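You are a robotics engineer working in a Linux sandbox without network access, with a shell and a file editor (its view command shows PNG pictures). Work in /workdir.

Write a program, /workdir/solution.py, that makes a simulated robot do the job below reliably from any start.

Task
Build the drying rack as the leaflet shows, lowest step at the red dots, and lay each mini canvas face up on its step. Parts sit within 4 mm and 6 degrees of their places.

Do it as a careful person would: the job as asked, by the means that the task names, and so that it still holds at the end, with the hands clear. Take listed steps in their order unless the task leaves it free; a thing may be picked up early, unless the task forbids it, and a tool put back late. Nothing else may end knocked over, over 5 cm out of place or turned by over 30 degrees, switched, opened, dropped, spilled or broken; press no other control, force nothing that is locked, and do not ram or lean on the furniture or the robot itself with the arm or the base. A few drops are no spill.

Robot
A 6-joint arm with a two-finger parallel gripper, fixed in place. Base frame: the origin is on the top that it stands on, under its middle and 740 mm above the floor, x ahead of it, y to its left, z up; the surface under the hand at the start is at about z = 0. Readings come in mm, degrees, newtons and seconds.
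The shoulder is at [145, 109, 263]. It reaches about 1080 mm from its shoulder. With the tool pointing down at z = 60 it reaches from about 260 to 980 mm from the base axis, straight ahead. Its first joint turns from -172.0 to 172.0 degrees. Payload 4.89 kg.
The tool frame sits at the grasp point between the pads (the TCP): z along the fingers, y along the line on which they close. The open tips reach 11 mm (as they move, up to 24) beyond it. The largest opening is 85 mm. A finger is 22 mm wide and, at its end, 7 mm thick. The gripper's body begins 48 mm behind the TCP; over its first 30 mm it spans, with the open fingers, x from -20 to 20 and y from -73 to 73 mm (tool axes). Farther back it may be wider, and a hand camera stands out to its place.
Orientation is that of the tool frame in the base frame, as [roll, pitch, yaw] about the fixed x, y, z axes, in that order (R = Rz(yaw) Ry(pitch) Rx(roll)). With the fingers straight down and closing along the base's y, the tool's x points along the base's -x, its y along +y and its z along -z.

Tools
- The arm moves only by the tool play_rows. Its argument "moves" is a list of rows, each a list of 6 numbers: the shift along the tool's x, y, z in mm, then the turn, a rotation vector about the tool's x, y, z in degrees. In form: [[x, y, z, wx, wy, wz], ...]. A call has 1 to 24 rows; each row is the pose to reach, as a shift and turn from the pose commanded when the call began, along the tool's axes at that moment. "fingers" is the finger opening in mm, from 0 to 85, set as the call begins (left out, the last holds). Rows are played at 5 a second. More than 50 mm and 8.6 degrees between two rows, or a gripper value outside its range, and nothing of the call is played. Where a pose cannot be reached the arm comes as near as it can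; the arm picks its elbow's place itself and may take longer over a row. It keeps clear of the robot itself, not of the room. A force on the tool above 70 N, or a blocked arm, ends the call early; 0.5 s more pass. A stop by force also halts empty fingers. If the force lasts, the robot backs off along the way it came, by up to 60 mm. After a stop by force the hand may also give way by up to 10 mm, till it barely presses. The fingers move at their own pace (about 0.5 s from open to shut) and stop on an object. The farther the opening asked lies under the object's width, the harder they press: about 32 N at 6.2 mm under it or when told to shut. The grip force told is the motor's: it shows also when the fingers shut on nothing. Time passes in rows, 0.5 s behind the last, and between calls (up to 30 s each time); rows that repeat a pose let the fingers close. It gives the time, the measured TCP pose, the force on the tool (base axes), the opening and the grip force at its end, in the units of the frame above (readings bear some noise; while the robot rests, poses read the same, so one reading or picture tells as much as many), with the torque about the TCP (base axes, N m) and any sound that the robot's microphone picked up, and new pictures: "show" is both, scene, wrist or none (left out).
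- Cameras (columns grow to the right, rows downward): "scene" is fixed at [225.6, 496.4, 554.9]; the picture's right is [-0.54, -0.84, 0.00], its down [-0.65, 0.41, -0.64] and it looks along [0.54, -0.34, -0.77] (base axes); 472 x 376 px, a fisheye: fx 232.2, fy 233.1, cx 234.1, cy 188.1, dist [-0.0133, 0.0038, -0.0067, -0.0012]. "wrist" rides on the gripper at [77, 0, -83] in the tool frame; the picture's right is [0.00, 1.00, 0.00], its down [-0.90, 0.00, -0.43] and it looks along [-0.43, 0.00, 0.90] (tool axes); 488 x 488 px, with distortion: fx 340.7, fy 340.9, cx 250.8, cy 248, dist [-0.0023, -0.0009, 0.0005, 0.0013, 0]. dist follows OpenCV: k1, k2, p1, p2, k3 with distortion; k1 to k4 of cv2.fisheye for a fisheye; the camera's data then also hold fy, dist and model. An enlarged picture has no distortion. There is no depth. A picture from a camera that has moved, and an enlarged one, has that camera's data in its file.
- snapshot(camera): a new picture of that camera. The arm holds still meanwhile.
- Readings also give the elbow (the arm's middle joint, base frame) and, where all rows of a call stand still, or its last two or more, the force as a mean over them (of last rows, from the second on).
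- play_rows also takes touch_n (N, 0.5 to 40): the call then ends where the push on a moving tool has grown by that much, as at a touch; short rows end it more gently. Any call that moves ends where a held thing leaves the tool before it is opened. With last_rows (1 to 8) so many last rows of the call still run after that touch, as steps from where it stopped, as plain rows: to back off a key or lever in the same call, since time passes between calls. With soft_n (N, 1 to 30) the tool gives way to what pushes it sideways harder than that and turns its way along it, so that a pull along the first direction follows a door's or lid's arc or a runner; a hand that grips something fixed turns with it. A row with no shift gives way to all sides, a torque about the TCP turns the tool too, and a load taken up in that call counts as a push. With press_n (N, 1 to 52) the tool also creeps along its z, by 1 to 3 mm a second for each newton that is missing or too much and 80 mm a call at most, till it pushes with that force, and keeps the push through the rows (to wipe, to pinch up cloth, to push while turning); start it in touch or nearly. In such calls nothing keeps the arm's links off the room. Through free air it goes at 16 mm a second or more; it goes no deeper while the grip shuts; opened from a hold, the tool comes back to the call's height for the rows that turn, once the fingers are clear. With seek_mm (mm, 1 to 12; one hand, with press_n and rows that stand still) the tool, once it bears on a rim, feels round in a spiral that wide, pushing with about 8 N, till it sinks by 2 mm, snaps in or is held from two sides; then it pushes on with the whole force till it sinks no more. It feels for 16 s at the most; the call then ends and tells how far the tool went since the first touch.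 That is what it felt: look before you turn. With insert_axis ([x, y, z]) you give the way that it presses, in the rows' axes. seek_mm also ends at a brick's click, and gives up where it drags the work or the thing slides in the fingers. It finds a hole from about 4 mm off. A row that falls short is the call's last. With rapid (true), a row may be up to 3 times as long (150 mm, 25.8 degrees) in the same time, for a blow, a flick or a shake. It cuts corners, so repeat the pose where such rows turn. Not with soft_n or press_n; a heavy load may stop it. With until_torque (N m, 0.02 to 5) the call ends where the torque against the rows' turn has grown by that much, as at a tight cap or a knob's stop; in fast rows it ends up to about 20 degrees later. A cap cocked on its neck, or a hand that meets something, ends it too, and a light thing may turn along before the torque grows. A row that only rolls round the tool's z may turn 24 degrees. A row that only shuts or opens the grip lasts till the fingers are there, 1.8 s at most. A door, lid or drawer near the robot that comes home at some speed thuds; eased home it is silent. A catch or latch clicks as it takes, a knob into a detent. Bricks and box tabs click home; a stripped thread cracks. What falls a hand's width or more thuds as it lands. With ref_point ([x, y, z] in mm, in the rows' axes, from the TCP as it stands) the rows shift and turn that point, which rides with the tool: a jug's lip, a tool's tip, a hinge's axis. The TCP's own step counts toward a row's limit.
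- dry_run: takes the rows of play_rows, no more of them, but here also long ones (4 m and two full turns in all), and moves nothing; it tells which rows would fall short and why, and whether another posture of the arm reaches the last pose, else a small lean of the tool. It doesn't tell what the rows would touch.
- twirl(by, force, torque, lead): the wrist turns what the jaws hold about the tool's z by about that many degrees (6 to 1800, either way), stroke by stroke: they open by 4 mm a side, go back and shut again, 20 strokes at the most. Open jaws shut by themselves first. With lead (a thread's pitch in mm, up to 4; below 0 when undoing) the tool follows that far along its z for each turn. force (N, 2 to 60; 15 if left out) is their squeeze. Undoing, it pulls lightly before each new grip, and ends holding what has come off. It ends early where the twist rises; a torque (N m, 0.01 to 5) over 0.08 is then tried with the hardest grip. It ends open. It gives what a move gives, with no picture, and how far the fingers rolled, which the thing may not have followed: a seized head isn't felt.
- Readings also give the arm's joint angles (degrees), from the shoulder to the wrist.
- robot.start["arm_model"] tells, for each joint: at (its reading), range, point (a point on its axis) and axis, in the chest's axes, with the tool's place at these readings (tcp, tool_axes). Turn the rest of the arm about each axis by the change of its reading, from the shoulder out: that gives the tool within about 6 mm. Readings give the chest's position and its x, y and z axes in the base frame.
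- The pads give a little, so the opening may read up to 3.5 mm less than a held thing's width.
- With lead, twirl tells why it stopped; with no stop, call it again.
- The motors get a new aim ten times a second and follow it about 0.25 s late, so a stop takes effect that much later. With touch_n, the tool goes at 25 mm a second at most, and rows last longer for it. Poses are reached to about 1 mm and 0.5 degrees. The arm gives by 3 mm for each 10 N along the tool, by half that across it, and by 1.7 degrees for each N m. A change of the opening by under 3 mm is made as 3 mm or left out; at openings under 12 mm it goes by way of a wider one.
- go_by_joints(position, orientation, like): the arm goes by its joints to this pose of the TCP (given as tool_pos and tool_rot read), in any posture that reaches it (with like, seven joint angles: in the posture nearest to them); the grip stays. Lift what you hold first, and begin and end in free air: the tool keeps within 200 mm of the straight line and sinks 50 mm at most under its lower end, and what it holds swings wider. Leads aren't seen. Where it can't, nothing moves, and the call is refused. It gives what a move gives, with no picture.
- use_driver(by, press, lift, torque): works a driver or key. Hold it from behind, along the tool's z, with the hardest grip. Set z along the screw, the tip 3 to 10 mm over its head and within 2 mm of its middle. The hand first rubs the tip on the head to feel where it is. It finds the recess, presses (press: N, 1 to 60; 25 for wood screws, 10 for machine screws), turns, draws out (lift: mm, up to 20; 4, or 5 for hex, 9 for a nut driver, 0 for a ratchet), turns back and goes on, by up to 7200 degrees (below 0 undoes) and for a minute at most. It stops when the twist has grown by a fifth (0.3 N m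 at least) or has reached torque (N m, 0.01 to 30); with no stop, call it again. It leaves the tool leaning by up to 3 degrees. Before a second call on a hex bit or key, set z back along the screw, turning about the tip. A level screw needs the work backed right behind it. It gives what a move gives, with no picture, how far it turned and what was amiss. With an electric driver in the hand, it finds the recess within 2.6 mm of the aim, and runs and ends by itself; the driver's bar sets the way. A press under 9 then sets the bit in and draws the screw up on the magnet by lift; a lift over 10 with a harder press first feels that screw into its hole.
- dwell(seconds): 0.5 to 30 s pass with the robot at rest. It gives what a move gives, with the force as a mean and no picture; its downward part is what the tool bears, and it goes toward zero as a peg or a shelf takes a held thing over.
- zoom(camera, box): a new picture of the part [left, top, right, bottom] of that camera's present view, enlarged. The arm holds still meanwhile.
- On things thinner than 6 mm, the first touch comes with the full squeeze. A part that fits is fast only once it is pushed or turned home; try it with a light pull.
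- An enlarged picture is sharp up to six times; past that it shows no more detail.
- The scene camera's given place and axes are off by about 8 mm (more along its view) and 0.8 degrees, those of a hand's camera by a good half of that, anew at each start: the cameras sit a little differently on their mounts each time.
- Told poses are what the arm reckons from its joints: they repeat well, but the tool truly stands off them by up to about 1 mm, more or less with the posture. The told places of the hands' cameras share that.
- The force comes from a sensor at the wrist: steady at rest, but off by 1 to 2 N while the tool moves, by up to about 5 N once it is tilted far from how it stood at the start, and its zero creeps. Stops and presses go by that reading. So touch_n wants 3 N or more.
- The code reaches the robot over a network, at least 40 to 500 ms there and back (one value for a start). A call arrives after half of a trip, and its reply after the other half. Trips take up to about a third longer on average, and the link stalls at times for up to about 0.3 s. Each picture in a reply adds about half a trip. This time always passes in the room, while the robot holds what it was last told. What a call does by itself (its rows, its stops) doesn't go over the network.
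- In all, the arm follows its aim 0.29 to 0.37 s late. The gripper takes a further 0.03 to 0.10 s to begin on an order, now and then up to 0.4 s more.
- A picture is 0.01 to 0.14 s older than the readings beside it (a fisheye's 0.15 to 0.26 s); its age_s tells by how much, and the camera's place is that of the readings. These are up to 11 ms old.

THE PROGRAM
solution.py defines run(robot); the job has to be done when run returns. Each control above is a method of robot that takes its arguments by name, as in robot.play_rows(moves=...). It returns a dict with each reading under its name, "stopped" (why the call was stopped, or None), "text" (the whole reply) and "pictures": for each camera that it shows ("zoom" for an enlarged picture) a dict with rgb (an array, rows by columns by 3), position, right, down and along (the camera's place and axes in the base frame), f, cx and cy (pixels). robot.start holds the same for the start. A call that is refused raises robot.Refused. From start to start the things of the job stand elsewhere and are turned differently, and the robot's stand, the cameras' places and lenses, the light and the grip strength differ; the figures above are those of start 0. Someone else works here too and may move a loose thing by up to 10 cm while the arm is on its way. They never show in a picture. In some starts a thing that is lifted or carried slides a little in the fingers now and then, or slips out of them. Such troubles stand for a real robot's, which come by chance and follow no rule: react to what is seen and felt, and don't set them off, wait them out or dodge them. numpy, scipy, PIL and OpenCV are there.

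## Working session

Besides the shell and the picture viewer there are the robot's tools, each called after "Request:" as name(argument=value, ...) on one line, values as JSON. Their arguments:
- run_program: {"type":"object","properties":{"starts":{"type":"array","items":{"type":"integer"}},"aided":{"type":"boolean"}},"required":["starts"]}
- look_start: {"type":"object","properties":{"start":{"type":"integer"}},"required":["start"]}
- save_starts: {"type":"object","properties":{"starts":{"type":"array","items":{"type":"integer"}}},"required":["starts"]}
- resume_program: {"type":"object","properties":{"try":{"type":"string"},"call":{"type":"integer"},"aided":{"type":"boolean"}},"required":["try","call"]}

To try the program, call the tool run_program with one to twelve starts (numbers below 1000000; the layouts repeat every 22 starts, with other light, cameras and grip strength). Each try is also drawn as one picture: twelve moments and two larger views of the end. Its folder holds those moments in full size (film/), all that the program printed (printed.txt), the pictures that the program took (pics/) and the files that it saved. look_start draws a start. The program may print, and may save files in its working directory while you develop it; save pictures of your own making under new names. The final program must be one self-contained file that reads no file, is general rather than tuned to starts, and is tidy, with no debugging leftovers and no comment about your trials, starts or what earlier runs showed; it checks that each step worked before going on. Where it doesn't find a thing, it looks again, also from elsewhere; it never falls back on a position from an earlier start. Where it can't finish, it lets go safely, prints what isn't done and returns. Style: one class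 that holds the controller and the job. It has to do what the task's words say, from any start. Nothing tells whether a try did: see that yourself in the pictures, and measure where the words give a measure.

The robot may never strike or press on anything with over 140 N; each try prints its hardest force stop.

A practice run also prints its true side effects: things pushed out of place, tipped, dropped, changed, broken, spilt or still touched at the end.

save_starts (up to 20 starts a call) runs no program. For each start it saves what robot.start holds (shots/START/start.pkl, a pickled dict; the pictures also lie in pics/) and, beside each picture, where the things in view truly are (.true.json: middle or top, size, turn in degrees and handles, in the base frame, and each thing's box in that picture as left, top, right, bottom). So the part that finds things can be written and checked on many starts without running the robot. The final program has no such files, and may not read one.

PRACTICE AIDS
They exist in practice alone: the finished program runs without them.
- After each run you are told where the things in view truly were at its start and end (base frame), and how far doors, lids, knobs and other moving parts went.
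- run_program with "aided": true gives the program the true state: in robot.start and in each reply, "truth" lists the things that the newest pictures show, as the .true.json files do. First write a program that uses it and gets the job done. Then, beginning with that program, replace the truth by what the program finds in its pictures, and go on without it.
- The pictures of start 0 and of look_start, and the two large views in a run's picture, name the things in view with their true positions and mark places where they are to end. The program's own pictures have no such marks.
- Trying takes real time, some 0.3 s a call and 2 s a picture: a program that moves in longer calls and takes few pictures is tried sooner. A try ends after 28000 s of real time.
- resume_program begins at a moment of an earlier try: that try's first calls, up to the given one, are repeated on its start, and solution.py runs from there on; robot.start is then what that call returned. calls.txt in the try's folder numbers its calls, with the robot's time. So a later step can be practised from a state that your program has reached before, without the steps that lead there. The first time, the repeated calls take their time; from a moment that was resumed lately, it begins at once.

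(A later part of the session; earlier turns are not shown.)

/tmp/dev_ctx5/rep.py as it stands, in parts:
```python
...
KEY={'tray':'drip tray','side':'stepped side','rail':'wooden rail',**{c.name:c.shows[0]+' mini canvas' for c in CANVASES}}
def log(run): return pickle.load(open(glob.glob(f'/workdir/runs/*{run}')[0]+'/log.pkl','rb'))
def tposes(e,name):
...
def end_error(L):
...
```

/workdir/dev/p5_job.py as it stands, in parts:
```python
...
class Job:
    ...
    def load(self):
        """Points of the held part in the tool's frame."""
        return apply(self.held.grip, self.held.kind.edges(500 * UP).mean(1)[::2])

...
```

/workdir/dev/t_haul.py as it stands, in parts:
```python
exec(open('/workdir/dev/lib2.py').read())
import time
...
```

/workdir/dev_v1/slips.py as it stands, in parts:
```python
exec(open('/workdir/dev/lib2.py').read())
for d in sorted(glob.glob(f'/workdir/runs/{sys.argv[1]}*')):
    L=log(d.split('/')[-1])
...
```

Request:
run_program(starts=[54,63,66,67,68,69,70,71], aided=true)

```text
start 54: the program ran to its end; ended at 852 s after 421 calls; force stops 0; side effects: none; picture: runs/040_start54/film.png
truly, at the start (base frame, mm): drip tray middle [467.0, -24.0, 15.0], turned -46.0 degrees; stepped side middle [183.0, 298.0, 72.0], turned -38.0 degrees; stepped side middle [219.0, 270.0, 72.0], turned -38.0 degrees; wooden rail middle [57.0, 388.0, 14.0], turned -30.0 degrees; wooden rail middle [75.0, 419.0, 14.0], turned -30.0 degrees; wooden rail middle [93.0, 450.0, 14.0], turned -30.0 degrees; wooden rail middle [111.0, 481.0, 14.0], turned -30.0 degrees; wooden rail middle [129.0, 513.0, 14.0], turned -30.0 degrees; wooden rail middle [147.0, 544.0, 14.0], turned -30.0 degrees; green mini canvas middle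 [645.0, -169.0, 9.0], turned -39.0 degrees; magenta mini canvas middle [764.0, 11.0, 9.0], turned 30.0 degrees; violet mini canvas middle [431.0, -302.0, 9.0], turned 65.0 degrees; leaflet middle [593.0, 226.0, 133.0], turned -43.0 degrees; oak base middle [313.0, 125.0, 18.0], turned -45.0 degrees
truly, at the end (base frame, mm): drip tray middle [312.0, 125.0, 44.0], turned 135.0 degrees; stepped side middle [251.0, 188.0, 77.0], turned -45.0 degrees; stepped side middle [376.0, 63.0, 77.0], turned -45.0 degrees; wooden rail middle [251.0, 64.0, 77.0], turned 135.0 degrees; wooden rail middle [274.0, 86.0, 77.0], turned 135.0 degrees; wooden rail middle [302.0, 114.0, 107.0], turned 135.0 degrees; wooden rail middle [325.0, 136.0, 107.0], turned 135.0 degrees; wooden rail middle [354.0, 165.0, 137.0], turned 135.0 degrees; wooden rail middle [376.0, 188.0, 137.0], turned 135.0 degrees; green mini canvas middle [262.0, 75.0, 91.0], turned -45.0 degrees; magenta mini canvas middle [314.0, 125.0, 121.0], turned -45.0 degrees; violet mini canvas middle [364.0, 177.0, 151.0], turned -45.0 degrees; leaflet middle [593.0, 226.0, 133.0], turned -43.0 degrees; oak base middle [313.0, 125.0, 18.0], turned -45.0 degrees; side stand middle [201.0, 284.0, 13.0], turned -38.0 degrees
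The rack is built and the canvases lie on it.

start 63: the program ran to its end; ended at 919 s after 455 calls; force stops 0; side effects: none; picture: runs/040_start63/film.png
truly, at the start (base frame, mm): drip tray middle [393.0, 31.0, 15.0], turned -36.0 degrees; stepped side middle [61.0, 310.0, 72.0], turned -60.0 degrees; stepped side middle [84.0, 271.0, 72.0], turned -60.0 degrees; wooden rail middle [-12.0, 468.0, 14.0], turned -53.0 degrees; wooden rail middle [17.0, 490.0, 14.0], turned -53.0 degrees; wooden rail middle [46.0, 511.0, 14.0], turned -53.0 degrees; wooden rail middle [74.0, 533.0, 14.0], turned -53.0 degrees; wooden rail middle [103.0, 555.0, 14.0], turned -53.0 degrees; wooden rail middle [132.0, 577.0, 14.0], turned -53.0 degrees; green mini canvas middle [563.0, -58.0, 9.0], turned -39.0 degrees; magenta mini canvas middle [661.0, 32.0, 9.0], turned 35.0 degrees; violet mini canvas middle [462.0, -247.0, 9.0], turned -90.0 degrees; leaflet middle [462.0, 357.0, 133.0], turned -43.0 degrees
truly, at the end (base frame, mm): drip tray middle [242.0, 195.0, 44.0], turned 135.0 degrees; stepped side middle [180.0, 258.0, 77.0], turned -45.0 degrees; stepped side middle [304.0, 135.0, 77.0], turned -45.0 degrees; wooden rail middle [231.0, 185.0, 107.0], turned 135.0 degrees; wooden rail middle [181.0, 133.0, 77.0], turned 135.0 degrees; wooden rail middle [204.0, 156.0, 77.0], turned 135.0 degrees; wooden rail middle [253.0, 208.0, 107.0], turned 135.0 degrees; wooden rail middle [281.0, 236.0, 137.0], turned 135.0 degrees; wooden rail middle [304.0, 259.0, 137.0], turned 135.0 degrees; green mini canvas middle [192.0, 145.0, 91.0], turned -45.0 degrees; magenta mini canvas middle [243.0, 196.0, 121.0], turned -45.0 degrees; violet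 mini canvas middle [294.0, 247.0, 151.0], turned -45.0 degrees; leaflet middle [462.0, 357.0, 133.0], turned -43.0 degrees; oak base middle [242.0, 196.0, 18.0], turned -45.0 degrees; side stand middle [72.0, 290.0, 13.0], turned -60.0 degrees
The rack is built and the canvases lie on it.

start 66: the program ran to its end; ended at 796 s after 413 calls; force stops 0; side effects: none; picture: runs/040_start66/film.png
truly, at the start (base frame, mm): drip tray middle [315.0, -144.0, 15.0], turned -88.0 degrees; stepped side middle [327.0, 279.0, 72.0], turned -106.0 degrees; stepped side middle [315.0, 236.0, 72.0], turned -106.0 degrees; wooden rail middle [235.0, 481.0, 14.0], turned -104.0 degrees; wooden rail middle [270.0, 472.0, 14.0], turned -104.0 degrees; wooden rail middle [305.0, 463.0, 14.0], turned -104.0 degrees; wooden rail middle [340.0, 454.0, 14.0], turned -104.0 degrees; wooden rail middle [375.0, 445.0, 14.0], turned -104.0 degrees; wooden rail middle [410.0, 437.0, 14.0], turned -104.0 degrees; green mini canvas middle [357.0, -340.0, 9.0], turned -122.0 degrees; magenta mini canvas middle [546.0, -328.0, 9.0], turned -19.0 degrees; violet mini canvas middle [236.0, -345.0, 9.0], turned -96.0 degrees; leaflet middle [563.0, -11.0, 133.0], turned -86.0 degrees; side stand middle [321.0, 257.0, 13.0], turned -106.0 degrees; oak base middle [310.0, 67.0, 18.0], turned -90.0 degrees
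truly, at the end (base frame, mm): drip tray middle [311.0, 67.0, 44.0], turned -90.0 degrees; stepped side middle [310.0, 155.0, 77.0], turned -90.0 degrees; stepped side middle [310.0, -21.0, 77.0], turned -90.0 degrees; wooden rail middle [398.0, 68.0, 137.0], turned 90.0 degrees; wooden rail middle [367.0, 67.0, 137.0], turned 90.0 degrees; wooden rail middle [326.0, 67.0, 107.0], turned 90.0 degrees; wooden rail middle [294.0, 67.0, 107.0], turned 90.0 degrees; wooden rail middle [254.0, 67.0, 77.0], turned -90.0 degrees; wooden rail middle [222.0, 67.0, 77.0], turned 90.0 degrees; green mini canvas middle [239.0, 68.0, 91.0], turned -90.0 degrees; magenta mini canvas middle [310.0, 67.0, 121.0], turned -90.0 degrees; violet mini canvas middle [382.0, 67.0, 151.0], turned -90.0 degrees; leaflet middle [563.0, -11.0, 133.0], turned -86.0 degrees; oak base middle [310.0, 67.0, 18.0], turned -90.0 degrees; side stand middle [321.0, 258.0, 13.0], turned -106.0 degrees
The rack is built and the canvases lie on it.

start 67: the program ran to its end; ended at 810 s after 412 calls; force stops 0; side effects: none; picture: runs/040_start67/film.png
truly, at the start (base frame, mm): drip tray middle [284.0, -355.0, 15.0], turned -101.0 degrees; stepped side middle [352.0, 75.0, 72.0], turned -97.0 degrees; stepped side middle [347.0, 30.0, 72.0], turned -97.0 degrees; wooden rail middle [254.0, 231.0, 14.0], turned -69.0 degrees; wooden rail middle [288.0, 244.0, 14.0], turned -69.0 degrees; wooden rail middle [321.0, 257.0, 14.0], turned -69.0 degrees; wooden rail middle [355.0, 270.0, 14.0], turned -69.0 degrees; wooden rail middle [388.0, 283.0, 14.0], turned -69.0 degrees; wooden rail middle [422.0, 296.0, 14.0], turned -69.0 degrees; green mini canvas middle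 [382.0, -583.0, 9.0], turned -75.0 degrees; magenta mini canvas middle [531.0, -543.0, 9.0], turned -53.0 degrees; violet mini canvas middle [209.0, -552.0, 9.0], turned -127.0 degrees; leaflet middle [579.0, -214.0, 133.0], turned -90.0 degrees
truly, at the end (base frame, mm): drip tray middle [311.0, -133.0, 44.0], turned 90.0 degrees; stepped side middle [310.0, -45.0, 77.0], turned -90.0 degrees; stepped side middle [310.0, -221.0, 77.0], turned -90.0 degrees; wooden rail middle [222.0, -133.0, 77.0], turned 90.0 degrees; wooden rail middle [254.0, -133.0, 77.0], turned -90.0 degrees; wooden rail middle [295.0, -133.0, 107.0], turned 90.0 degrees; wooden rail middle [326.0, -134.0, 107.0], turned 90.0 degrees; wooden rail middle [366.0, -133.0, 137.0], turned 90.0 degrees; wooden rail middle [398.0, -133.0, 137.0], turned -90.0 degrees; green mini canvas middle [238.0, -133.0, 91.0], turned -90.0 degrees; magenta mini canvas middle [310.0, -133.0, 121.0], turned -90.0 degrees; violet mini canvas middle [382.0, -132.0, 151.0], turned -90.0 degrees; leaflet middle [579.0, -214.0, 133.0], turned -90.0 degrees; oak base middle [310.0, -133.0, 18.0], turned -90.0 degrees; side stand middle [349.0, 52.0, 13.0], turned -97.0 degrees
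The rack is built and the canvases lie on it.

start 68: the program ran to its end; ended at 809 s after 411 calls; force stops 0; side effects: none; picture: runs/040_start68/film.png
truly, at the start (base frame, mm): drip tray middle [490.0, 1.0, 15.0], turned -42.0 degrees; stepped side middle [208.0, 300.0, 72.0], turned -51.0 degrees; stepped side middle [237.0, 265.0, 72.0], turned -51.0 degrees; wooden rail middle [8.0, 410.0, 14.0], turned -61.0 degrees; wooden rail middle [39.0, 427.0, 14.0], turned -61.0 degrees; wooden rail middle [71.0, 444.0, 14.0], turned -61.0 degrees; wooden rail middle [102.0, 462.0, 14.0], turned -61.0 degrees; wooden rail middle [134.0, 479.0, 14.0], turned -61.0 degrees; wooden rail middle [166.0, 496.0, 14.0], turned -61.0 degrees; magenta mini canvas middle [767.0, 45.0, 9.0], turned -12.0 degrees; side stand middle [223.0, 283.0, 13.0], turned -51.0 degrees; rail cradle middle [87.0, 453.0, 7.0], turned 29.0 degrees; leaflet middle [549.0, 276.0, 133.0], turned -45.0 degrees; oak base middle [313.0, 125.0, 18.0], turned -45.0 degrees
truly, at the end (base frame, mm): drip tray middle [314.0, 125.0, 44.0], turned -46.0 degrees; stepped side middle [251.0, 188.0, 77.0], turned -45.0 degrees; stepped side middle [375.0, 63.0, 77.0], turned -45.0 degrees; wooden rail middle [376.0, 187.0, 137.0], turned 135.0 degrees; wooden rail middle [353.0, 165.0, 137.0], turned 135.0 degrees; wooden rail middle [324.0, 136.0, 107.0], turned 135.0 degrees; wooden rail middle [274.0, 85.0, 77.0], turned 135.0 degrees; wooden rail middle [251.0, 62.0, 77.0], turned 135.0 degrees; wooden rail middle [302.0, 114.0, 107.0], turned -45.0 degrees; green mini canvas middle [263.0, 74.0, 91.0], turned -45.0 degrees; magenta mini canvas middle [314.0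, 126.0, 121.0], turned -45.0 degrees; violet mini canvas middle [364.0, 176.0, 151.0], turned -44.0 degrees; leaflet middle [549.0, 276.0, 133.0], turned -45.0 degrees; oak base middle [313.0, 125.0, 18.0], turned -45.0 degrees; side stand middle [223.0, 283.0, 13.0], turned -51.0 degrees
The rack is built and the canvases lie on it.

start 69: the program ran to its end; ended at 875 s after 422 calls; force stops 0; side effects: none; picture: runs/040_start69/film.png
truly, at the start (base frame, mm): drip tray middle [230.0, -359.0, 15.0], turned -98.0 degrees; stepped side middle [302.0, 84.0, 72.0], turned -86.0 degrees; stepped side middle [306.0, 39.0, 72.0], turned -86.0 degrees; wooden rail middle [181.0, 329.0, 14.0], turned -126.0 degrees; wooden rail middle [211.0, 308.0, 14.0], turned -126.0 degrees; wooden rail middle [240.0, 287.0, 14.0], turned -126.0 degrees; wooden rail middle [269.0, 266.0, 14.0], turned -126.0 degrees; wooden rail middle [298.0, 245.0, 14.0], turned -126.0 degrees; wooden rail middle [327.0, 224.0, 14.0], turned -126.0 degrees; green mini canvas middle [365.0, -560.0, 9.0], turned -94.0 degrees; magenta mini canvas middle [575.0, -435.0, 9.0], turned -56.0 degrees; violet mini canvas middle [131.0, -555.0, 9.0], turned -111.0 degrees; leaflet middle [573.0, -95.0, 133.0], turned -87.0 degrees; rail cradle middle [254.0, 277.0, 7.0], turned -36.0 degrees; side stand middle [304.0, 61.0, 13.0], turned -86.0 degrees
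truly, at the end (base frame, mm): drip tray middle [308.0, -133.0, 44.0], turned -90.0 degrees; stepped side middle [310.0, -45.0, 77.0], turned -90.0 degrees; stepped side middle [310.0, -221.0, 77.0], turned -90.0 degrees; wooden rail middle [398.0, -133.0, 137.0], turned 90.0 degrees; wooden rail middle [366.0, -133.0, 137.0], turned 90.0 degrees; wooden rail middle [326.0, -133.0, 107.0], turned 90.0 degrees; wooden rail middle [294.0, -133.0, 107.0], turned 90.0 degrees; wooden rail middle [254.0, -133.0, 77.0], turned 90.0 degrees; wooden rail middle [222.0, -134.0, 77.0], turned 90.0 degrees; green mini canvas middle [238.0, -134.0, 91.0], turned -90.0 degrees; magenta mini canvas middle [310.0, -134.0, 121.0], turned -90.0 degrees; violet mini canvas middle [382.0, -134.0, 151.0], turned -90.0 degrees; oak base middle [310.0, -133.0, 18.0], turned -90.0 degrees; leaflet middle [573.0, -95.0, 133.0], turned -87.0 degrees; side stand middle [304.0, 61.0, 13.0], turned -86.0 degrees
The rack is built and the canvases lie on it.

start 70: the program ran to its end; ended at 866 s after 414 calls; force stops 0; side effects: none; picture: runs/040_start70/film.png
truly, at the start (base frame, mm): drip tray middle [339.0, -154.0, 15.0], turned -91.0 degrees; stepped side middle [328.0, 276.0, 72.0], turned -101.0 degrees; stepped side middle [320.0, 232.0, 72.0], turned -101.0 degrees; wooden rail middle [196.0, 490.0, 14.0], turned -111.0 degrees; wooden rail middle [230.0, 477.0, 14.0], turned -111.0 degrees; wooden rail middle [263.0, 464.0, 14.0], turned -111.0 degrees; wooden rail middle [297.0, 452.0, 14.0], turned -111.0 degrees; wooden rail middle [331.0, 439.0, 14.0], turned -111.0 degrees; wooden rail middle [364.0, 426.0, 14.0], turned -111.0 degrees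; green mini canvas middle [333.0, -298.0, 9.0], turned -170.0 degrees; leaflet middle [574.0, 6.0, 133.0], turned -91.0 degrees; oak base middle [310.0, 67.0, 18.0], turned -90.0 degrees; side stand middle [324.0, 254.0, 13.0], turned -101.0 degrees
truly, at the end (base frame, mm): drip tray middle [310.0, 66.0, 44.0], turned -89.0 degrees; stepped side middle [310.0, 155.0, 77.0], turned -90.0 degrees; stepped side middle [309.0, -21.0, 77.0], turned -90.0 degrees; wooden rail middle [397.0, 66.0, 137.0], turned 90.0 degrees; wooden rail middle [366.0, 67.0, 137.0], turned 90.0 degrees; wooden rail middle [325.0, 67.0, 107.0], turned 90.0 degrees; wooden rail middle [294.0, 67.0, 107.0], turned 90.0 degrees; wooden rail middle [254.0, 67.0, 77.0], turned 90.0 degrees; wooden rail middle [222.0, 68.0, 77.0], turned -90.0 degrees; green mini canvas middle [238.0, 67.0, 91.0], turned -90.0 degrees; magenta mini canvas middle [310.0, 67.0, 121.0], turned -90.0 degrees; violet mini canvas middle [382.0, 67.0, 151.0], turned -90.0 degrees; leaflet middle [574.0, 6.0, 133.0], turned -91.0 degrees; oak base middle [310.0, 67.0, 18.0], turned -90.0 degrees; side stand middle [324.0, 253.0, 13.0], turned -101.0 degrees
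The rack is built and the canvases lie on it.

start 71: the program ran to its end; ended at 914 s after 450 calls; force stops 0; side effects: none; picture: runs/040_start71/film.png
truly, at the start (base frame, mm): drip tray middle [517.0, -116.0, 15.0], turned -44.0 degrees; stepped side middle [251.0, 235.0, 72.0], turned -44.0 degrees; stepped side middle [284.0, 204.0, 72.0], turned -44.0 degrees; wooden rail middle [106.0, 345.0, 14.0], turned -48.0 degrees; wooden rail middle [133.0, 369.0, 14.0], turned -48.0 degrees; wooden rail middle [160.0, 393.0, 14.0], turned -48.0 degrees; wooden rail middle [187.0, 417.0, 14.0], turned -48.0 degrees; wooden rail middle [213.0, 441.0, 14.0], turned -48.0 degrees; wooden rail middle [240.0, 466.0, 14.0], turned -48.0 degrees; green mini canvas middle [737.0, -238.0, 9.0], turned 127.0 degrees; magenta mini canvas middle [810.0, -135.0, 9.0], turned -45.0 degrees; violet mini canvas middle [583.0, -311.0, 9.0], turned -97.0 degrees; leaflet middle [621.0, 181.0, 133.0], turned -50.0 degrees; oak base middle [384.0, 54.0, 18.0], turned -45.0 degrees; side stand middle [268.0, 219.0, 13.0], turned -44.0 degrees
truly, at the end (base frame, mm): drip tray middle [386.0, 56.0, 44.0], turned -45.0 degrees; stepped side middle [322.0, 116.0, 77.0], turned -45.0 degrees; stepped side middle [446.0, -8.0, 77.0], turned -45.0 degrees; wooden rail middle [321.0, -8.0, 77.0], turned 135.0 degrees; wooden rail middle [344.0, 16.0, 77.0], turned 135.0 degrees; wooden rail middle [373.0, 43.0, 107.0], turned 135.0 degrees; wooden rail middle [395.0, 65.0, 107.0], turned 135.0 degrees; wooden rail middle [424.0, 93.0, 137.0], turned 135.0 degrees; wooden rail middle [446.0, 116.0, 137.0], turned 135.0 degrees; green mini canvas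 middle [333.0, 4.0, 91.0], turned -45.0 degrees; magenta mini canvas middle [384.0, 54.0, 121.0], turned -45.0 degrees; violet mini canvas middle [435.0, 106.0, 151.0], turned -45.0 degrees; leaflet middle [621.0, 181.0, 133.0], turned -50.0 degrees; oak base middle [384.0, 54.0, 18.0], turned -45.0 degrees; side stand middle [268.0, 219.0, 13.0], turned -44.0 degrees
Taking up the tray again: the tray slipped out
The rack is built and the canvases lie on it.
```

```bash
cd /workdir; cat > dev/side.py <<'E'
exec(open('/workdir/dev/lib2.py').read())
for d in sorted(glob.glob(f'/workdir/runs/{sys.argv[1]}*')):
    L=pickle.load(open(d+'/log.pkl','rb')); first={}; worst={}
    for e in L:
        for n,c,y,tilt,ft in e.get('truth') or []:
            if n in KEY.values(): continue
            if n not in first: first[n]=[]
            k=min(first[n],key=lambda f:norm(np.subtract(f[0],c)),default=None)
            if k is None or (norm(np.subtract(k[0],c))>30 and n not in('leaflet','oak base','side stand','rail cradle')): first[n].append((c,y)); continue
            worst[n]=max(worst.get(n,(0,0)),(round(norm(np.subtract(k[0],c)),1),round(abs((y-k[1]+90)%180-90))))
    print(d[-11:],end_error(L),{n:w for n,w in worst.items() if w[0]>1.5 or w[1]>1}, {n:len(v) for n,v in first.items() if len(v)>1})
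E
python3 dev/side.py 040; python3 dev/rep.py b 040 | cut -c1-600
```

```text
040_start54 END 12 seen worst 1.5 rail {} {'canvas peg': 3}
040_start63 END 12 seen worst 1.6 rail {} {}
040_start66 END 12 seen worst 1.5 green canvas {} {'canvas peg': 4}
040_start67 END 12 seen worst 1.1 violet canvas {} {'canvas peg': 3}
040_start68 END 12 seen worst 1.5 magenta canvas {} {'canvas peg': 4}
040_start69 END 12 seen worst 2.0 tray {} {}
040_start70 END 12 seen worst 1.4 rail {} {}
040_start71 END 12 seen worst 2.8 tray {} {'canvas peg': 4}
040_start54 t852 END 12 seen worst 1.5 rail side. (hand q0.41/0.55 [-2.5 1.4 1.9 p2.0 y0.1]). z-0.2 | mage. (hand q0.30/0.60 [1.3 0.0 0.3 p8.5 y0.1]). z0.4
040_start63 t919 END 12 seen worst 1.6 rail rail.. z-0.3 <<476 >> | rail..... z-0.3
040_start66 t795 END 12 seen worst 1.5 green canvas 
040_start67 t810 END 12 seen worst 1.1 violet canvas side. (hand q0.45/0.58 [-0.9 0.0 1.0 p0.5 y0.2]). z-0.1
040_start68 t808 END 12 seen worst 1.5 magenta canvas side.. z9.4
040_start69 t875 END 12 seen worst 2.0 tray 
040_start70 t865 END 12 seen worst 1.4 rail rail... z1.0
040_start71 t914 END 12 seen worst 2.8 tray tray. <<161 the tray slipped out')>> | tray rec.. z1.1
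```

Request:
run_program(starts=[72,73,74,75,76,77,78,79,80,81,82,83], aided=true)

```text
start 72: the program ran to its end; ended at 992 s after 447 calls; force stops 0; side effects: none; picture: runs/041_start72/film.png
truly, at the start (base frame, mm): drip tray middle [268.0, -362.0, 15.0], turned -90.0 degrees; stepped side middle [307.0, 73.0, 72.0], turned -83.0 degrees; stepped side middle [312.0, 29.0, 72.0], turned -83.0 degrees; wooden rail middle [273.0, 291.0, 14.0], turned -97.0 degrees; wooden rail middle [309.0, 286.0, 14.0], turned -97.0 degrees; wooden rail middle [344.0, 281.0, 14.0], turned -97.0 degrees; wooden rail middle [380.0, 277.0, 14.0], turned -97.0 degrees; wooden rail middle [416.0, 272.0, 14.0], turned -97.0 degrees; wooden rail middle [451.0, 267.0, 14.0], turned -97.0 degrees; green mini canvas middle [289.0, -552.0, 9.0], turned -94.0 degrees; magenta mini canvas middle [448.0, -569.0, 9.0], turned 172.0 degrees; violet mini canvas middle [206.0, -592.0, 9.0], turned 82.0 degrees; leaflet middle [564.0, -261.0, 133.0], turned -86.0 degrees; oak base middle [310.0, -133.0, 18.0], turned -90.0 degrees
truly, at the end (base frame, mm): drip tray middle [309.0, -133.0, 44.0], turned -90.0 degrees; stepped side middle [310.0, -45.0, 77.0], turned -90.0 degrees; stepped side middle [310.0, -221.0, 77.0], turned -90.0 degrees; wooden rail middle [398.0, -133.0, 137.0], turned 90.0 degrees; wooden rail middle [326.0, -133.0, 107.0], turned 90.0 degrees; wooden rail middle [223.0, -133.0, 77.0], turned 90.0 degrees; wooden rail middle [254.0, -133.0, 77.0], turned 90.0 degrees; wooden rail middle [294.0, -133.0, 107.0], turned 90.0 degrees; wooden rail middle [366.0, -133.0, 137.0], turned 90.0 degrees; green mini canvas middle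 [238.0, -133.0, 91.0], turned -90.0 degrees; magenta mini canvas middle [311.0, -134.0, 121.0], turned -90.0 degrees; violet mini canvas middle [382.0, -133.0, 151.0], turned -90.0 degrees; leaflet middle [564.0, -261.0, 133.0], turned -86.0 degrees; oak base middle [310.0, -133.0, 18.0], turned -90.0 degrees; side stand middle [309.0, 51.0, 13.0], turned -83.0 degrees
Taking up the magenta canvas again: the magenta canvas is not where it was
The rack is built and the canvases lie on it.

start 73: the program ran to its end; ended at 869 s after 442 calls; force stops 0; side effects: none; picture: runs/041_start73/film.png
truly, at the start (base frame, mm): drip tray middle [267.0, -355.0, 15.0], turned -93.0 degrees; stepped side middle [344.0, 86.0, 72.0], turned -83.0 degrees; stepped side middle [350.0, 41.0, 72.0], turned -83.0 degrees; wooden rail middle [157.0, 307.0, 14.0], turned -114.0 degrees; wooden rail middle [190.0, 293.0, 14.0], turned -114.0 degrees; wooden rail middle [223.0, 278.0, 14.0], turned -114.0 degrees; wooden rail middle [256.0, 263.0, 14.0], turned -114.0 degrees; wooden rail middle [289.0, 249.0, 14.0], turned -114.0 degrees; wooden rail middle [322.0, 234.0, 14.0], turned -114.0 degrees; green mini canvas middle [314.0, -539.0, 9.0], turned -98.0 degrees; magenta mini canvas middle [420.0, -619.0, 9.0], turned 93.0 degrees; violet mini canvas middle [149.0, -541.0, 9.0], turned 101.0 degrees; side stand middle [347.0, 64.0, 13.0], turned -83.0 degrees; rail cradle middle [240.0, 271.0, 7.0], turned -24.0 degrees; oak base middle [310.0, -133.0, 18.0], turned -90.0 degrees
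truly, at the end (base frame, mm): drip tray middle [310.0, -133.0, 44.0], turned -90.0 degrees; stepped side middle [310.0, -45.0, 77.0], turned -90.0 degrees; stepped side middle [310.0, -221.0, 77.0], turned -90.0 degrees; wooden rail middle [398.0, -133.0, 137.0], turned 90.0 degrees; wooden rail middle [366.0, -133.0, 137.0], turned -90.0 degrees; wooden rail middle [327.0, -133.0, 107.0], turned 90.0 degrees; wooden rail middle [295.0, -132.0, 107.0], turned 90.0 degrees; wooden rail middle [254.0, -133.0, 77.0], turned -90.0 degrees; wooden rail middle [222.0, -133.0, 77.0], turned 90.0 degrees; green mini canvas middle [238.0, -134.0, 91.0], turned -90.0 degrees; magenta mini canvas middle [311.0, -133.0, 121.0], turned -90.0 degrees; violet mini canvas middle [383.0, -132.0, 151.0], turned -90.0 degrees; leaflet middle [568.0, -259.0, 133.0], turned -90.0 degrees; oak base middle [310.0, -133.0, 18.0], turned -90.0 degrees; side stand middle [347.0, 64.0, 13.0], turned -83.0 degrees
Taking up the magenta canvas again: the magenta canvas is not where it was
The rack is built and the canvases lie on it.

start 74: the program ran to its end; ended at 850 s after 420 calls; force stops 0; side effects: none; picture: runs/041_start74/film.png
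truly, at the start (base frame, mm): drip tray middle [408.0, -123.0, 15.0], turned -47.0 degrees; stepped side middle [172.0, 278.0, 72.0], turned -47.0 degrees; stepped side middle [203.0, 245.0, 72.0], turned -47.0 degrees; wooden rail middle [-2.0, 366.0, 14.0], turned -51.0 degrees; wooden rail middle [26.0, 389.0, 14.0], turned -51.0 degrees; wooden rail middle [54.0, 411.0, 14.0], turned -51.0 degrees; wooden rail middle [82.0, 434.0, 14.0], turned -51.0 degrees; wooden rail middle [109.0, 457.0, 14.0], turned -51.0 degrees; wooden rail middle [137.0, 480.0, 14.0], turned -51.0 degrees; green mini canvas middle [690.0, -174.0, 9.0], turned -155.0 degrees; magenta mini canvas middle [708.0, 13.0, 9.0], turned 31.0 degrees; violet mini canvas middle [530.0, -318.0, 9.0], turned -159.0 degrees; leaflet middle [478.0, 331.0, 133.0], turned -42.0 degrees; side stand middle [187.0, 262.0, 13.0], turned -47.0 degrees; oak base middle [313.0, 125.0, 18.0], turned -45.0 degrees; rail cradle middle [68.0, 423.0, 7.0], turned 39.0 degrees
truly, at the end (base frame, mm): drip tray middle [313.0, 125.0, 44.0], turned 135.0 degrees; stepped side middle [251.0, 187.0, 77.0], turned -45.0 degrees; stepped side middle [376.0, 63.0, 77.0], turned -45.0 degrees; wooden rail middle [353.0, 165.0, 137.0], turned 135.0 degrees; wooden rail middle [301.0, 114.0, 107.0], turned 135.0 degrees; wooden rail middle [252.0, 63.0, 77.0], turned 135.0 degrees; wooden rail middle [274.0, 86.0, 77.0], turned 135.0 degrees; wooden rail middle [324.0, 137.0, 107.0], turned 135.0 degrees; wooden rail middle [375.0, 188.0, 137.0], turned 135.0 degrees; green mini canvas middle [263.0, 74.0, 91.0], turned -45.0 degrees; magenta mini canvas middle [313.0, 126.0, 121.0], turned -45.0 degrees; violet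 mini canvas middle [364.0, 176.0, 151.0], turned -45.0 degrees; leaflet middle [478.0, 331.0, 133.0], turned -42.0 degrees; oak base middle [313.0, 125.0, 18.0], turned -45.0 degrees; side stand middle [187.0, 262.0, 13.0], turned -47.0 degrees
The rack is built and the canvases lie on it.

start 75: the program ran to its end; ended at 974 s after 489 calls; force stops 0; side effects: none; picture: runs/041_start75/film.png
truly, at the start (base frame, mm): drip tray middle [483.0, -2.0, 15.0], turned -46.0 degrees; stepped side middle [171.0, 286.0, 72.0], turned -35.0 degrees; stepped side middle [208.0, 260.0, 72.0], turned -35.0 degrees; wooden rail middle [35.0, 394.0, 14.0], turned -33.0 degrees; wooden rail middle [55.0, 424.0, 14.0], turned -33.0 degrees; wooden rail middle [74.0, 455.0, 14.0], turned -33.0 degrees; wooden rail middle [94.0, 485.0, 14.0], turned -33.0 degrees; wooden rail middle [113.0, 515.0, 14.0], turned -33.0 degrees; wooden rail middle [132.0, 546.0, 14.0], turned -33.0 degrees; green mini canvas middle [588.0, -174.0, 9.0], turned -54.0 degrees; magenta mini canvas middle [714.0, -5.0, 9.0], turned -163.0 degrees; violet mini canvas middle [431.0, -247.0, 9.0], turned -27.0 degrees; leaflet middle [538.0, 276.0, 133.0], turned -48.0 degrees; oak base middle [313.0, 125.0, 18.0], turned -45.0 degrees; side stand middle [190.0, 273.0, 13.0], turned -35.0 degrees
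truly, at the end (base frame, mm): drip tray middle [313.0, 125.0, 44.0], turned 135.0 degrees; stepped side middle [251.0, 188.0, 77.0], turned -45.0 degrees; stepped side middle [375.0, 63.0, 77.0], turned -45.0 degrees; wooden rail middle [252.0, 63.0, 77.0], turned 135.0 degrees; wooden rail middle [274.0, 86.0, 77.0], turned 135.0 degrees; wooden rail middle [302.0, 114.0, 107.0], turned 135.0 degrees; wooden rail middle [325.0, 137.0, 107.0], turned 135.0 degrees; wooden rail middle [353.0, 165.0, 137.0], turned 135.0 degrees; wooden rail middle [376.0, 187.0, 137.0], turned 135.0 degrees; green mini canvas middle [263.0, 74.0, 91.0], turned -45.0 degrees; magenta mini canvas middle [313.0, 126.0, 121.0], turned -45.0 degrees; violet mini canvas middle [364.0, 176.0, 151.0], turned -45.0 degrees; leaflet middle [538.0, 276.0, 133.0], turned -48.0 degrees; oak base middle [313.0, 125.0, 18.0], turned -45.0 degrees; side stand middle [189.0, 273.0, 13.0], turned -36.0 degrees
Taking up the magenta canvas again: the magenta canvas slipped out
Taking up the violet canvas again: the violet canvas slipped out
The rack is built and the canvases lie on it.

start 76: the program ran to its end; ended at 860 s after 415 calls; force stops 0; side effects: none; picture: runs/041_start76/film.png
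truly, at the start (base frame, mm): drip tray middle [467.0, -24.0, 15.0], turned -46.0 degrees; stepped side middle [183.0, 298.0, 72.0], turned -38.0 degrees; stepped side middle [219.0, 270.0, 72.0], turned -38.0 degrees; wooden rail middle [57.0, 388.0, 14.0], turned -30.0 degrees; wooden rail middle [75.0, 419.0, 14.0], turned -30.0 degrees; wooden rail middle [93.0, 450.0, 14.0], turned -30.0 degrees; wooden rail middle [111.0, 481.0, 14.0], turned -30.0 degrees; wooden rail middle [129.0, 513.0, 14.0], turned -30.0 degrees; wooden rail middle [147.0, 544.0, 14.0], turned -30.0 degrees; green mini canvas middle [645.0, -169.0, 9.0], turned -39.0 degrees; magenta mini canvas middle [764.0, 11.0, 9.0], turned 30.0 degrees; violet mini canvas middle [431.0, -302.0, 9.0], turned 65.0 degrees; leaflet middle [593.0, 226.0, 133.0], turned -43.0 degrees; oak base middle [313.0, 125.0, 18.0], turned -45.0 degrees
truly, at the end (base frame, mm): drip tray middle [313.0, 125.0, 44.0], turned 135.0 degrees; stepped side middle [251.0, 187.0, 77.0], turned -45.0 degrees; stepped side middle [376.0, 63.0, 77.0], turned -45.0 degrees; wooden rail middle [252.0, 63.0, 77.0], turned 135.0 degrees; wooden rail middle [274.0, 85.0, 77.0], turned 135.0 degrees; wooden rail middle [302.0, 114.0, 107.0], turned 135.0 degrees; wooden rail middle [324.0, 137.0, 107.0], turned 135.0 degrees; wooden rail middle [353.0, 164.0, 137.0], turned 135.0 degrees; wooden rail middle [376.0, 187.0, 137.0], turned 135.0 degrees; green mini canvas middle [263.0, 74.0, 91.0], turned -45.0 degrees; magenta mini canvas middle [314.0, 124.0, 121.0], turned -45.0 degrees; violet mini canvas middle [363.0, 176.0, 151.0], turned -45.0 degrees; leaflet middle [593.0, 226.0, 133.0], turned -43.0 degrees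; oak base middle [313.0, 125.0, 18.0], turned -45.0 degrees; side stand middle [201.0, 284.0, 13.0], turned -38.0 degrees
The rack is built and the canvases lie on it.

start 77: the program ran to its end; ended at 1021 s after 478 calls; force stops 0; side effects: none; picture: runs/041_start77/film.png
truly, at the start (base frame, mm): drip tray middle [468.0, -40.0, 15.0], turned -48.0 degrees; stepped side middle [157.0, 274.0, 72.0], turned -33.0 degrees; stepped side middle [195.0, 250.0, 72.0], turned -33.0 degrees; wooden rail middle [28.0, 403.0, 14.0], turned -44.0 degrees; wooden rail middle [53.0, 429.0, 14.0], turned -44.0 degrees; wooden rail middle [78.0, 455.0, 14.0], turned -44.0 degrees; wooden rail middle [103.0, 482.0, 14.0], turned -44.0 degrees; wooden rail middle [128.0, 508.0, 14.0], turned -44.0 degrees; wooden rail middle [152.0, 534.0, 14.0], turned -44.0 degrees; green mini canvas middle [602.0, -167.0, 9.0], turned -38.0 degrees; magenta mini canvas middle [722.0, -45.0, 9.0], turned -37.0 degrees; violet mini canvas middle [518.0, -297.0, 9.0], turned -14.0 degrees; leaflet middle [536.0, 245.0, 133.0], turned -44.0 degrees; side stand middle [176.0, 262.0, 13.0], turned -33.0 degrees
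truly, at the end (base frame, mm): drip tray middle [313.0, 125.0, 44.0], turned -45.0 degrees; stepped side middle [251.0, 188.0, 77.0], turned -45.0 degrees; stepped side middle [376.0, 63.0, 77.0], turned -45.0 degrees; wooden rail middle [252.0, 63.0, 77.0], turned 135.0 degrees; wooden rail middle [274.0, 86.0, 77.0], turned 135.0 degrees; wooden rail middle [302.0, 114.0, 107.0], turned 135.0 degrees; wooden rail middle [325.0, 137.0, 107.0], turned 135.0 degrees; wooden rail middle [353.0, 165.0, 137.0], turned 135.0 degrees; wooden rail middle [375.0, 188.0, 137.0], turned 135.0 degrees; green mini canvas middle [262.0, 74.0, 91.0], turned -45.0 degrees; magenta mini canvas middle [314.0, 125.0, 121.0], turned -45.0 degrees; violet mini canvas middle [364.0, 176.0, 151.0], turned -45.0 degrees; leaflet middle [536.0, 245.0, 133.0], turned -44.0 degrees; oak base middle [313.0, 125.0, 18.0], turned -45.0 degrees; side stand middle [176.0, 262.0, 13.0], turned -33.0 degrees
Taking up the tray again: the tray slipped out
Taking up the green canvas again: the green canvas is not where it was
The rack is built and the canvases lie on it.

start 78: the program ran to its end; ended at 1111 s after 469 calls; force stops 0; side effects: none; picture: runs/041_start78/film.png
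truly, at the start (base frame, mm): drip tray middle [314.0, -171.0, 15.0], turned -88.0 degrees; stepped side middle [316.0, 272.0, 72.0], turned -93.0 degrees; stepped side middle [313.0, 227.0, 72.0], turned -93.0 degrees; wooden rail middle [248.0, 499.0, 14.0], turned -120.0 degrees; wooden rail middle [279.0, 481.0, 14.0], turned -120.0 degrees; wooden rail middle [310.0, 463.0, 14.0], turned -120.0 degrees; wooden rail middle [342.0, 446.0, 14.0], turned -120.0 degrees; wooden rail middle [373.0, 428.0, 14.0], turned -120.0 degrees; wooden rail middle [404.0, 410.0, 14.0], turned -120.0 degrees; green mini canvas middle [353.0, -368.0, 9.0], turned -93.0 degrees; violet mini canvas middle [205.0, -350.0, 9.0], turned -153.0 degrees; rail cradle middle [326.0, 454.0, 7.0], turned -30.0 degrees; side stand middle [315.0, 250.0, 13.0], turned -93.0 degrees; oak base middle [310.0, 67.0, 18.0], turned -90.0 degrees
truly, at the end (base frame, mm): drip tray middle [311.0, 67.0, 44.0], turned -90.0 degrees; stepped side middle [311.0, 155.0, 77.0], turned -90.0 degrees; stepped side middle [310.0, -21.0, 77.0], turned -90.0 degrees; wooden rail middle [398.0, 67.0, 137.0], turned 90.0 degrees; wooden rail middle [366.0, 66.0, 137.0], turned 90.0 degrees; wooden rail middle [326.0, 66.0, 107.0], turned 90.0 degrees; wooden rail middle [294.0, 67.0, 107.0], turned -90.0 degrees; wooden rail middle [255.0, 66.0, 77.0], turned 90.0 degrees; wooden rail middle [223.0, 67.0, 77.0], turned 90.0 degrees; green mini canvas middle [238.0, 67.0, 91.0], turned -90.0 degrees; magenta mini canvas middle [311.0, 66.0, 121.0], turned -90.0 degrees; violet mini canvas middle [382.0, 66.0, 151.0], turned -90.0 degrees; leaflet middle [551.0, -25.0, 133.0], turned -90.0 degrees; oak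 base middle [310.0, 67.0, 18.0], turned -90.0 degrees; side stand middle [315.0, 249.0, 13.0], turned -94.0 degrees
Taking up the rail again: the rail does not go down in its place
The rack is built and the canvases lie on it.

start 79: the program ran to its end; ended at 762 s after 403 calls; force stops 0; side effects: none; picture: runs/041_start79/film.png
truly, at the start (base frame, mm): drip tray middle [304.0, -149.0, 15.0], turned -85.0 degrees; stepped side middle [300.0, 284.0, 72.0], turned -91.0 degrees; stepped side middle [299.0, 239.0, 72.0], turned -91.0 degrees; wooden rail middle [209.0, 461.0, 14.0], turned -80.0 degrees; wooden rail middle [244.0, 467.0, 14.0], turned -80.0 degrees; wooden rail middle [280.0, 473.0, 14.0], turned -80.0 degrees; wooden rail middle [315.0, 479.0, 14.0], turned -80.0 degrees; wooden rail middle [351.0, 485.0, 14.0], turned -80.0 degrees; wooden rail middle [386.0, 491.0, 14.0], turned -80.0 degrees; green mini canvas middle [361.0, -368.0, 9.0], turned -91.0 degrees; magenta mini canvas middle [577.0, -321.0, 9.0], turned 158.0 degrees; violet mini canvas middle [203.0, -368.0, 9.0], turned 33.0 degrees; leaflet middle [559.0, 61.0, 133.0], turned -91.0 degrees; oak base middle [310.0, 67.0, 18.0], turned -90.0 degrees
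truly, at the end (base frame, mm): drip tray middle [311.0, 66.0, 44.0], turned -90.0 degrees; stepped side middle [310.0, 155.0, 77.0], turned -90.0 degrees; stepped side middle [310.0, -21.0, 77.0], turned -90.0 degrees; wooden rail middle [254.0, 67.0, 77.0], turned 90.0 degrees; wooden rail middle [222.0, 67.0, 77.0], turned -90.0 degrees; wooden rail middle [294.0, 67.0, 107.0], turned 90.0 degrees; wooden rail middle [326.0, 66.0, 107.0], turned 90.0 degrees; wooden rail middle [366.0, 67.0, 137.0], turned 90.0 degrees; wooden rail middle [398.0, 67.0, 137.0], turned 90.0 degrees; green mini canvas middle [238.0, 68.0, 91.0], turned -90.0 degrees; magenta mini canvas middle [311.0, 67.0, 121.0], turned -90.0 degrees; violet mini canvas middle [382.0, 67.0, 151.0], turned -90.0 degrees; leaflet middle [559.0, 61.0, 133.0], turned -91.0 degrees; oak base middle [310.0, 67.0, 18.0], turned -90.0 degrees; side stand middle [299.0, 261.0, 13.0], turned -91.0 degrees
The rack is built and the canvases lie on it.

start 80: the program ran to its end; ended at 1032 s after 447 calls; force stops 0; side effects: none; picture: runs/041_start80/film.png
truly, at the start (base frame, mm): drip tray middle [358.0, -157.0, 15.0], turned 100.0 degrees; stepped side middle [323.0, 281.0, 72.0], turned -103.0 degrees; stepped side middle [313.0, 237.0, 72.0], turned -103.0 degrees; wooden rail middle [185.0, 525.0, 14.0], turned -122.0 degrees; wooden rail middle [216.0, 506.0, 14.0], turned -122.0 degrees; wooden rail middle [246.0, 487.0, 14.0], turned -122.0 degrees; wooden rail middle [277.0, 468.0, 14.0], turned -122.0 degrees; wooden rail middle [307.0, 449.0, 14.0], turned -122.0 degrees; wooden rail middle [338.0, 430.0, 14.0], turned -122.0 degrees; green mini canvas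 middle [328.0, -414.0, 9.0], turned -101.0 degrees; magenta mini canvas middle [459.0, -357.0, 9.0], turned 110.0 degrees; violet mini canvas middle [98.0, -307.0, 9.0], turned -131.0 degrees; leaflet middle [584.0, 7.0, 133.0], turned -90.0 degrees; side stand middle [318.0, 259.0, 13.0], turned -103.0 degrees
truly, at the end (base frame, mm): drip tray middle [310.0, 67.0, 44.0], turned -90.0 degrees; stepped side middle [311.0, 155.0, 77.0], turned -90.0 degrees; stepped side middle [310.0, -21.0, 77.0], turned -90.0 degrees; wooden rail middle [398.0, 67.0, 137.0], turned 90.0 degrees; wooden rail middle [366.0, 68.0, 137.0], turned 90.0 degrees; wooden rail middle [326.0, 68.0, 107.0], turned 90.0 degrees; wooden rail middle [294.0, 67.0, 107.0], turned 90.0 degrees; wooden rail middle [255.0, 66.0, 77.0], turned 90.0 degrees; wooden rail middle [222.0, 66.0, 77.0], turned 90.0 degrees; green mini canvas middle [239.0, 66.0, 91.0], turned -90.0 degrees; magenta mini canvas middle [311.0, 66.0, 121.0], turned -90.0 degrees; violet mini canvas middle [382.0, 65.0, 151.0], turned -90.0 degrees; leaflet middle [584.0, 7.0, 133.0], turned -90.0 degrees; oak base middle [310.0, 67.0, 18.0], turned -90.0 degrees; side stand middle [318.0, 259.0, 13.0], turned -103.0 degrees
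The rack is built and the canvases lie on it.

start 81: the program ran to its end; ended at 918 s after 454 calls; force stops 0; side effects: none; picture: runs/041_start81/film.png
truly, at the start (base frame, mm): drip tray middle [458.0, -53.0, 15.0], turned -38.0 degrees; stepped side middle [177.0, 302.0, 72.0], turned -52.0 degrees; stepped side middle [204.0, 267.0, 72.0], turned -52.0 degrees; wooden rail middle [-3.0, 403.0, 14.0], turned -64.0 degrees; wooden rail middle [29.0, 419.0, 14.0], turned -64.0 degrees; wooden rail middle [61.0, 434.0, 14.0], turned -64.0 degrees; wooden rail middle [94.0, 450.0, 14.0], turned -64.0 degrees; wooden rail middle [126.0, 466.0, 14.0], turned -64.0 degrees; wooden rail middle [159.0, 482.0, 14.0], turned -64.0 degrees; green mini canvas middle [628.0, -152.0, 9.0], turned -42.0 degrees; magenta mini canvas middle [698.0, 34.0, 9.0], turned -82.0 degrees; violet mini canvas middle [501.0, -327.0, 9.0], turned 173.0 degrees; oak base middle [313.0, 125.0, 18.0], turned -45.0 degrees; leaflet middle [511.0, 299.0, 133.0], turned -42.0 degrees
truly, at the end (base frame, mm): drip tray middle [314.0, 126.0, 44.0], turned 135.0 degrees; stepped side middle [251.0, 187.0, 77.0], turned -45.0 degrees; stepped side middle [375.0, 63.0, 77.0], turned -45.0 degrees; wooden rail middle [376.0, 187.0, 137.0], turned 135.0 degrees; wooden rail middle [353.0, 164.0, 137.0], turned -45.0 degrees; wooden rail middle [324.0, 136.0, 107.0], turned 135.0 degrees; wooden rail middle [301.0, 114.0, 107.0], turned 135.0 degrees; wooden rail middle [274.0, 86.0, 77.0], turned 135.0 degrees; wooden rail middle [251.0, 63.0, 77.0], turned 135.0 degrees; green mini canvas middle [263.0, 74.0, 91.0], turned -45.0 degrees; magenta mini canvas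 middle [313.0, 125.0, 121.0], turned -45.0 degrees; violet mini canvas middle [365.0, 176.0, 151.0], turned -45.0 degrees; leaflet middle [511.0, 299.0, 133.0], turned -42.0 degrees; oak base middle [313.0, 125.0, 18.0], turned -45.0 degrees; side stand middle [191.0, 285.0, 13.0], turned -52.0 degrees
Taking up the violet canvas again: the violet canvas slipped out
The rack is built and the canvases lie on it.

start 82: the program ran to its end; ended at 848 s after 406 calls; force stops 0; side effects: none; picture: runs/041_start82/film.png
truly, at the start (base frame, mm): drip tray middle [344.0, -148.0, 15.0], turned -91.0 degrees; stepped side middle [319.0, 293.0, 72.0], turned -91.0 degrees; stepped side middle [318.0, 248.0, 72.0], turned -91.0 degrees; wooden rail middle [241.0, 440.0, 14.0], turned -71.0 degrees; wooden rail middle [275.0, 452.0, 14.0], turned -71.0 degrees; wooden rail middle [310.0, 464.0, 14.0], turned -71.0 degrees; wooden rail middle [344.0, 475.0, 14.0], turned -71.0 degrees; wooden rail middle [378.0, 487.0, 14.0], turned -71.0 degrees; wooden rail middle [412.0, 498.0, 14.0], turned -71.0 degrees; green mini canvas middle [325.0, -368.0, 9.0], turned -90.0 degrees; magenta mini canvas middle [502.0, -397.0, 9.0], turned 70.0 degrees; violet mini canvas middle [144.0, -310.0, 9.0], turned -21.0 degrees; leaflet middle [575.0, -26.0, 133.0], turned -91.0 degrees; oak base middle [310.0, 67.0, 18.0], turned -90.0 degrees
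truly, at the end (base frame, mm): drip tray middle [310.0, 67.0, 44.0], turned -90.0 degrees; stepped side middle [310.0, 155.0, 77.0], turned -90.0 degrees; stepped side middle [310.0, -21.0, 77.0], turned -90.0 degrees; wooden rail middle [222.0, 66.0, 77.0], turned 90.0 degrees; wooden rail middle [254.0, 67.0, 77.0], turned 90.0 degrees; wooden rail middle [294.0, 67.0, 107.0], turned 90.0 degrees; wooden rail middle [326.0, 67.0, 107.0], turned 90.0 degrees; wooden rail middle [366.0, 66.0, 137.0], turned 90.0 degrees; wooden rail middle [398.0, 67.0, 137.0], turned 90.0 degrees; green mini canvas middle [238.0, 67.0, 91.0], turned -90.0 degrees; magenta mini canvas middle [310.0, 67.0, 121.0], turned -90.0 degrees; violet mini canvas middle [382.0, 66.0, 151.0], turned -90.0 degrees; leaflet middle [575.0, -26.0, 133.0], turned -91.0 degrees; oak base middle [310.0, 67.0, 18.0], turned -90.0 degrees; side stand middle [318.0, 270.0, 13.0], turned -91.0 degrees
The rack is built and the canvases lie on it.

start 83: the program ran to its end; ended at 1496 s after 663 calls; force stops 1, the hardest at 70 N; side effects: none; picture: runs/041_start83/film.png
truly, at the start (base frame, mm): stepped side middle [434.0, -50.0, 72.0], turned -133.0 degrees; stepped side middle [404.0, -83.0, 72.0], turned -133.0 degrees; wooden rail middle [400.0, 195.0, 14.0], turned -110.0 degrees; wooden rail middle [434.0, 183.0, 14.0], turned -110.0 degrees; wooden rail middle [468.0, 170.0, 14.0], turned -110.0 degrees; wooden rail middle [501.0, 158.0, 14.0], turned -110.0 degrees; wooden rail middle [535.0, 145.0, 14.0], turned -110.0 degrees; wooden rail middle [569.0, 133.0, 14.0], turned -110.0 degrees; green mini canvas middle [35.0, -494.0, 9.0], turned -99.0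 degrees; magenta mini canvas middle [140.0, -601.0, 9.0], turned -126.0 degrees; violet mini canvas middle [-167.0, -351.0, 9.0], turned 17.0 degrees; leaflet middle [395.0, -413.0, 133.0], turned -136.0 degrees; oak base middle [267.0, -172.0, 18.0], turned -135.0 degrees; side stand middle [419.0, -67.0, 13.0], turned -133.0 degrees
truly, at the end (base frame, mm): drip tray middle [296.0, -201.0, 44.0], turned -134.0 degrees; stepped side middle [358.0, -139.0, 77.0], turned -135.0 degrees; stepped side middle [234.0, -264.0, 77.0], turned -135.0 degrees; wooden rail middle [285.0, -190.0, 107.0], turned 45.0 degrees; wooden rail middle [234.0, -139.0, 77.0], turned 45.0 degrees; wooden rail middle [256.0, -161.0, 77.0], turned 45.0 degrees; wooden rail middle [308.0, -212.0, 107.0], turned 45.0 degrees; wooden rail middle [336.0, -241.0, 137.0], turned 45.0 degrees; wooden rail middle [359.0, -264.0, 137.0], turned 45.0 degrees; green mini canvas middle [246.0, -150.0, 91.0], turned -135.0 degrees; magenta mini canvas middle [296.0, -202.0, 121.0], turned -135.0 degrees; violet mini canvas middle [347.0, -253.0, 151.0], turned -135.0 degrees; leaflet middle [396.0, -414.0, 133.0], turned -136.0 degrees; oak base middle [296.0, -201.0, 18.0], turned -135.0 degrees; side stand middle [419.0, -67.0, 13.0], turned -133.0 degrees
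Taking up the tray again: the tray does not go down in its place
Taking up the violet canvas again: the violet canvas is not where it was
Taking up the violet canvas again: the violet canvas slid in the fingers
Taking up the violet canvas again: the violet canvas is not where it was
The rack is built and the canvases lie on it.
```

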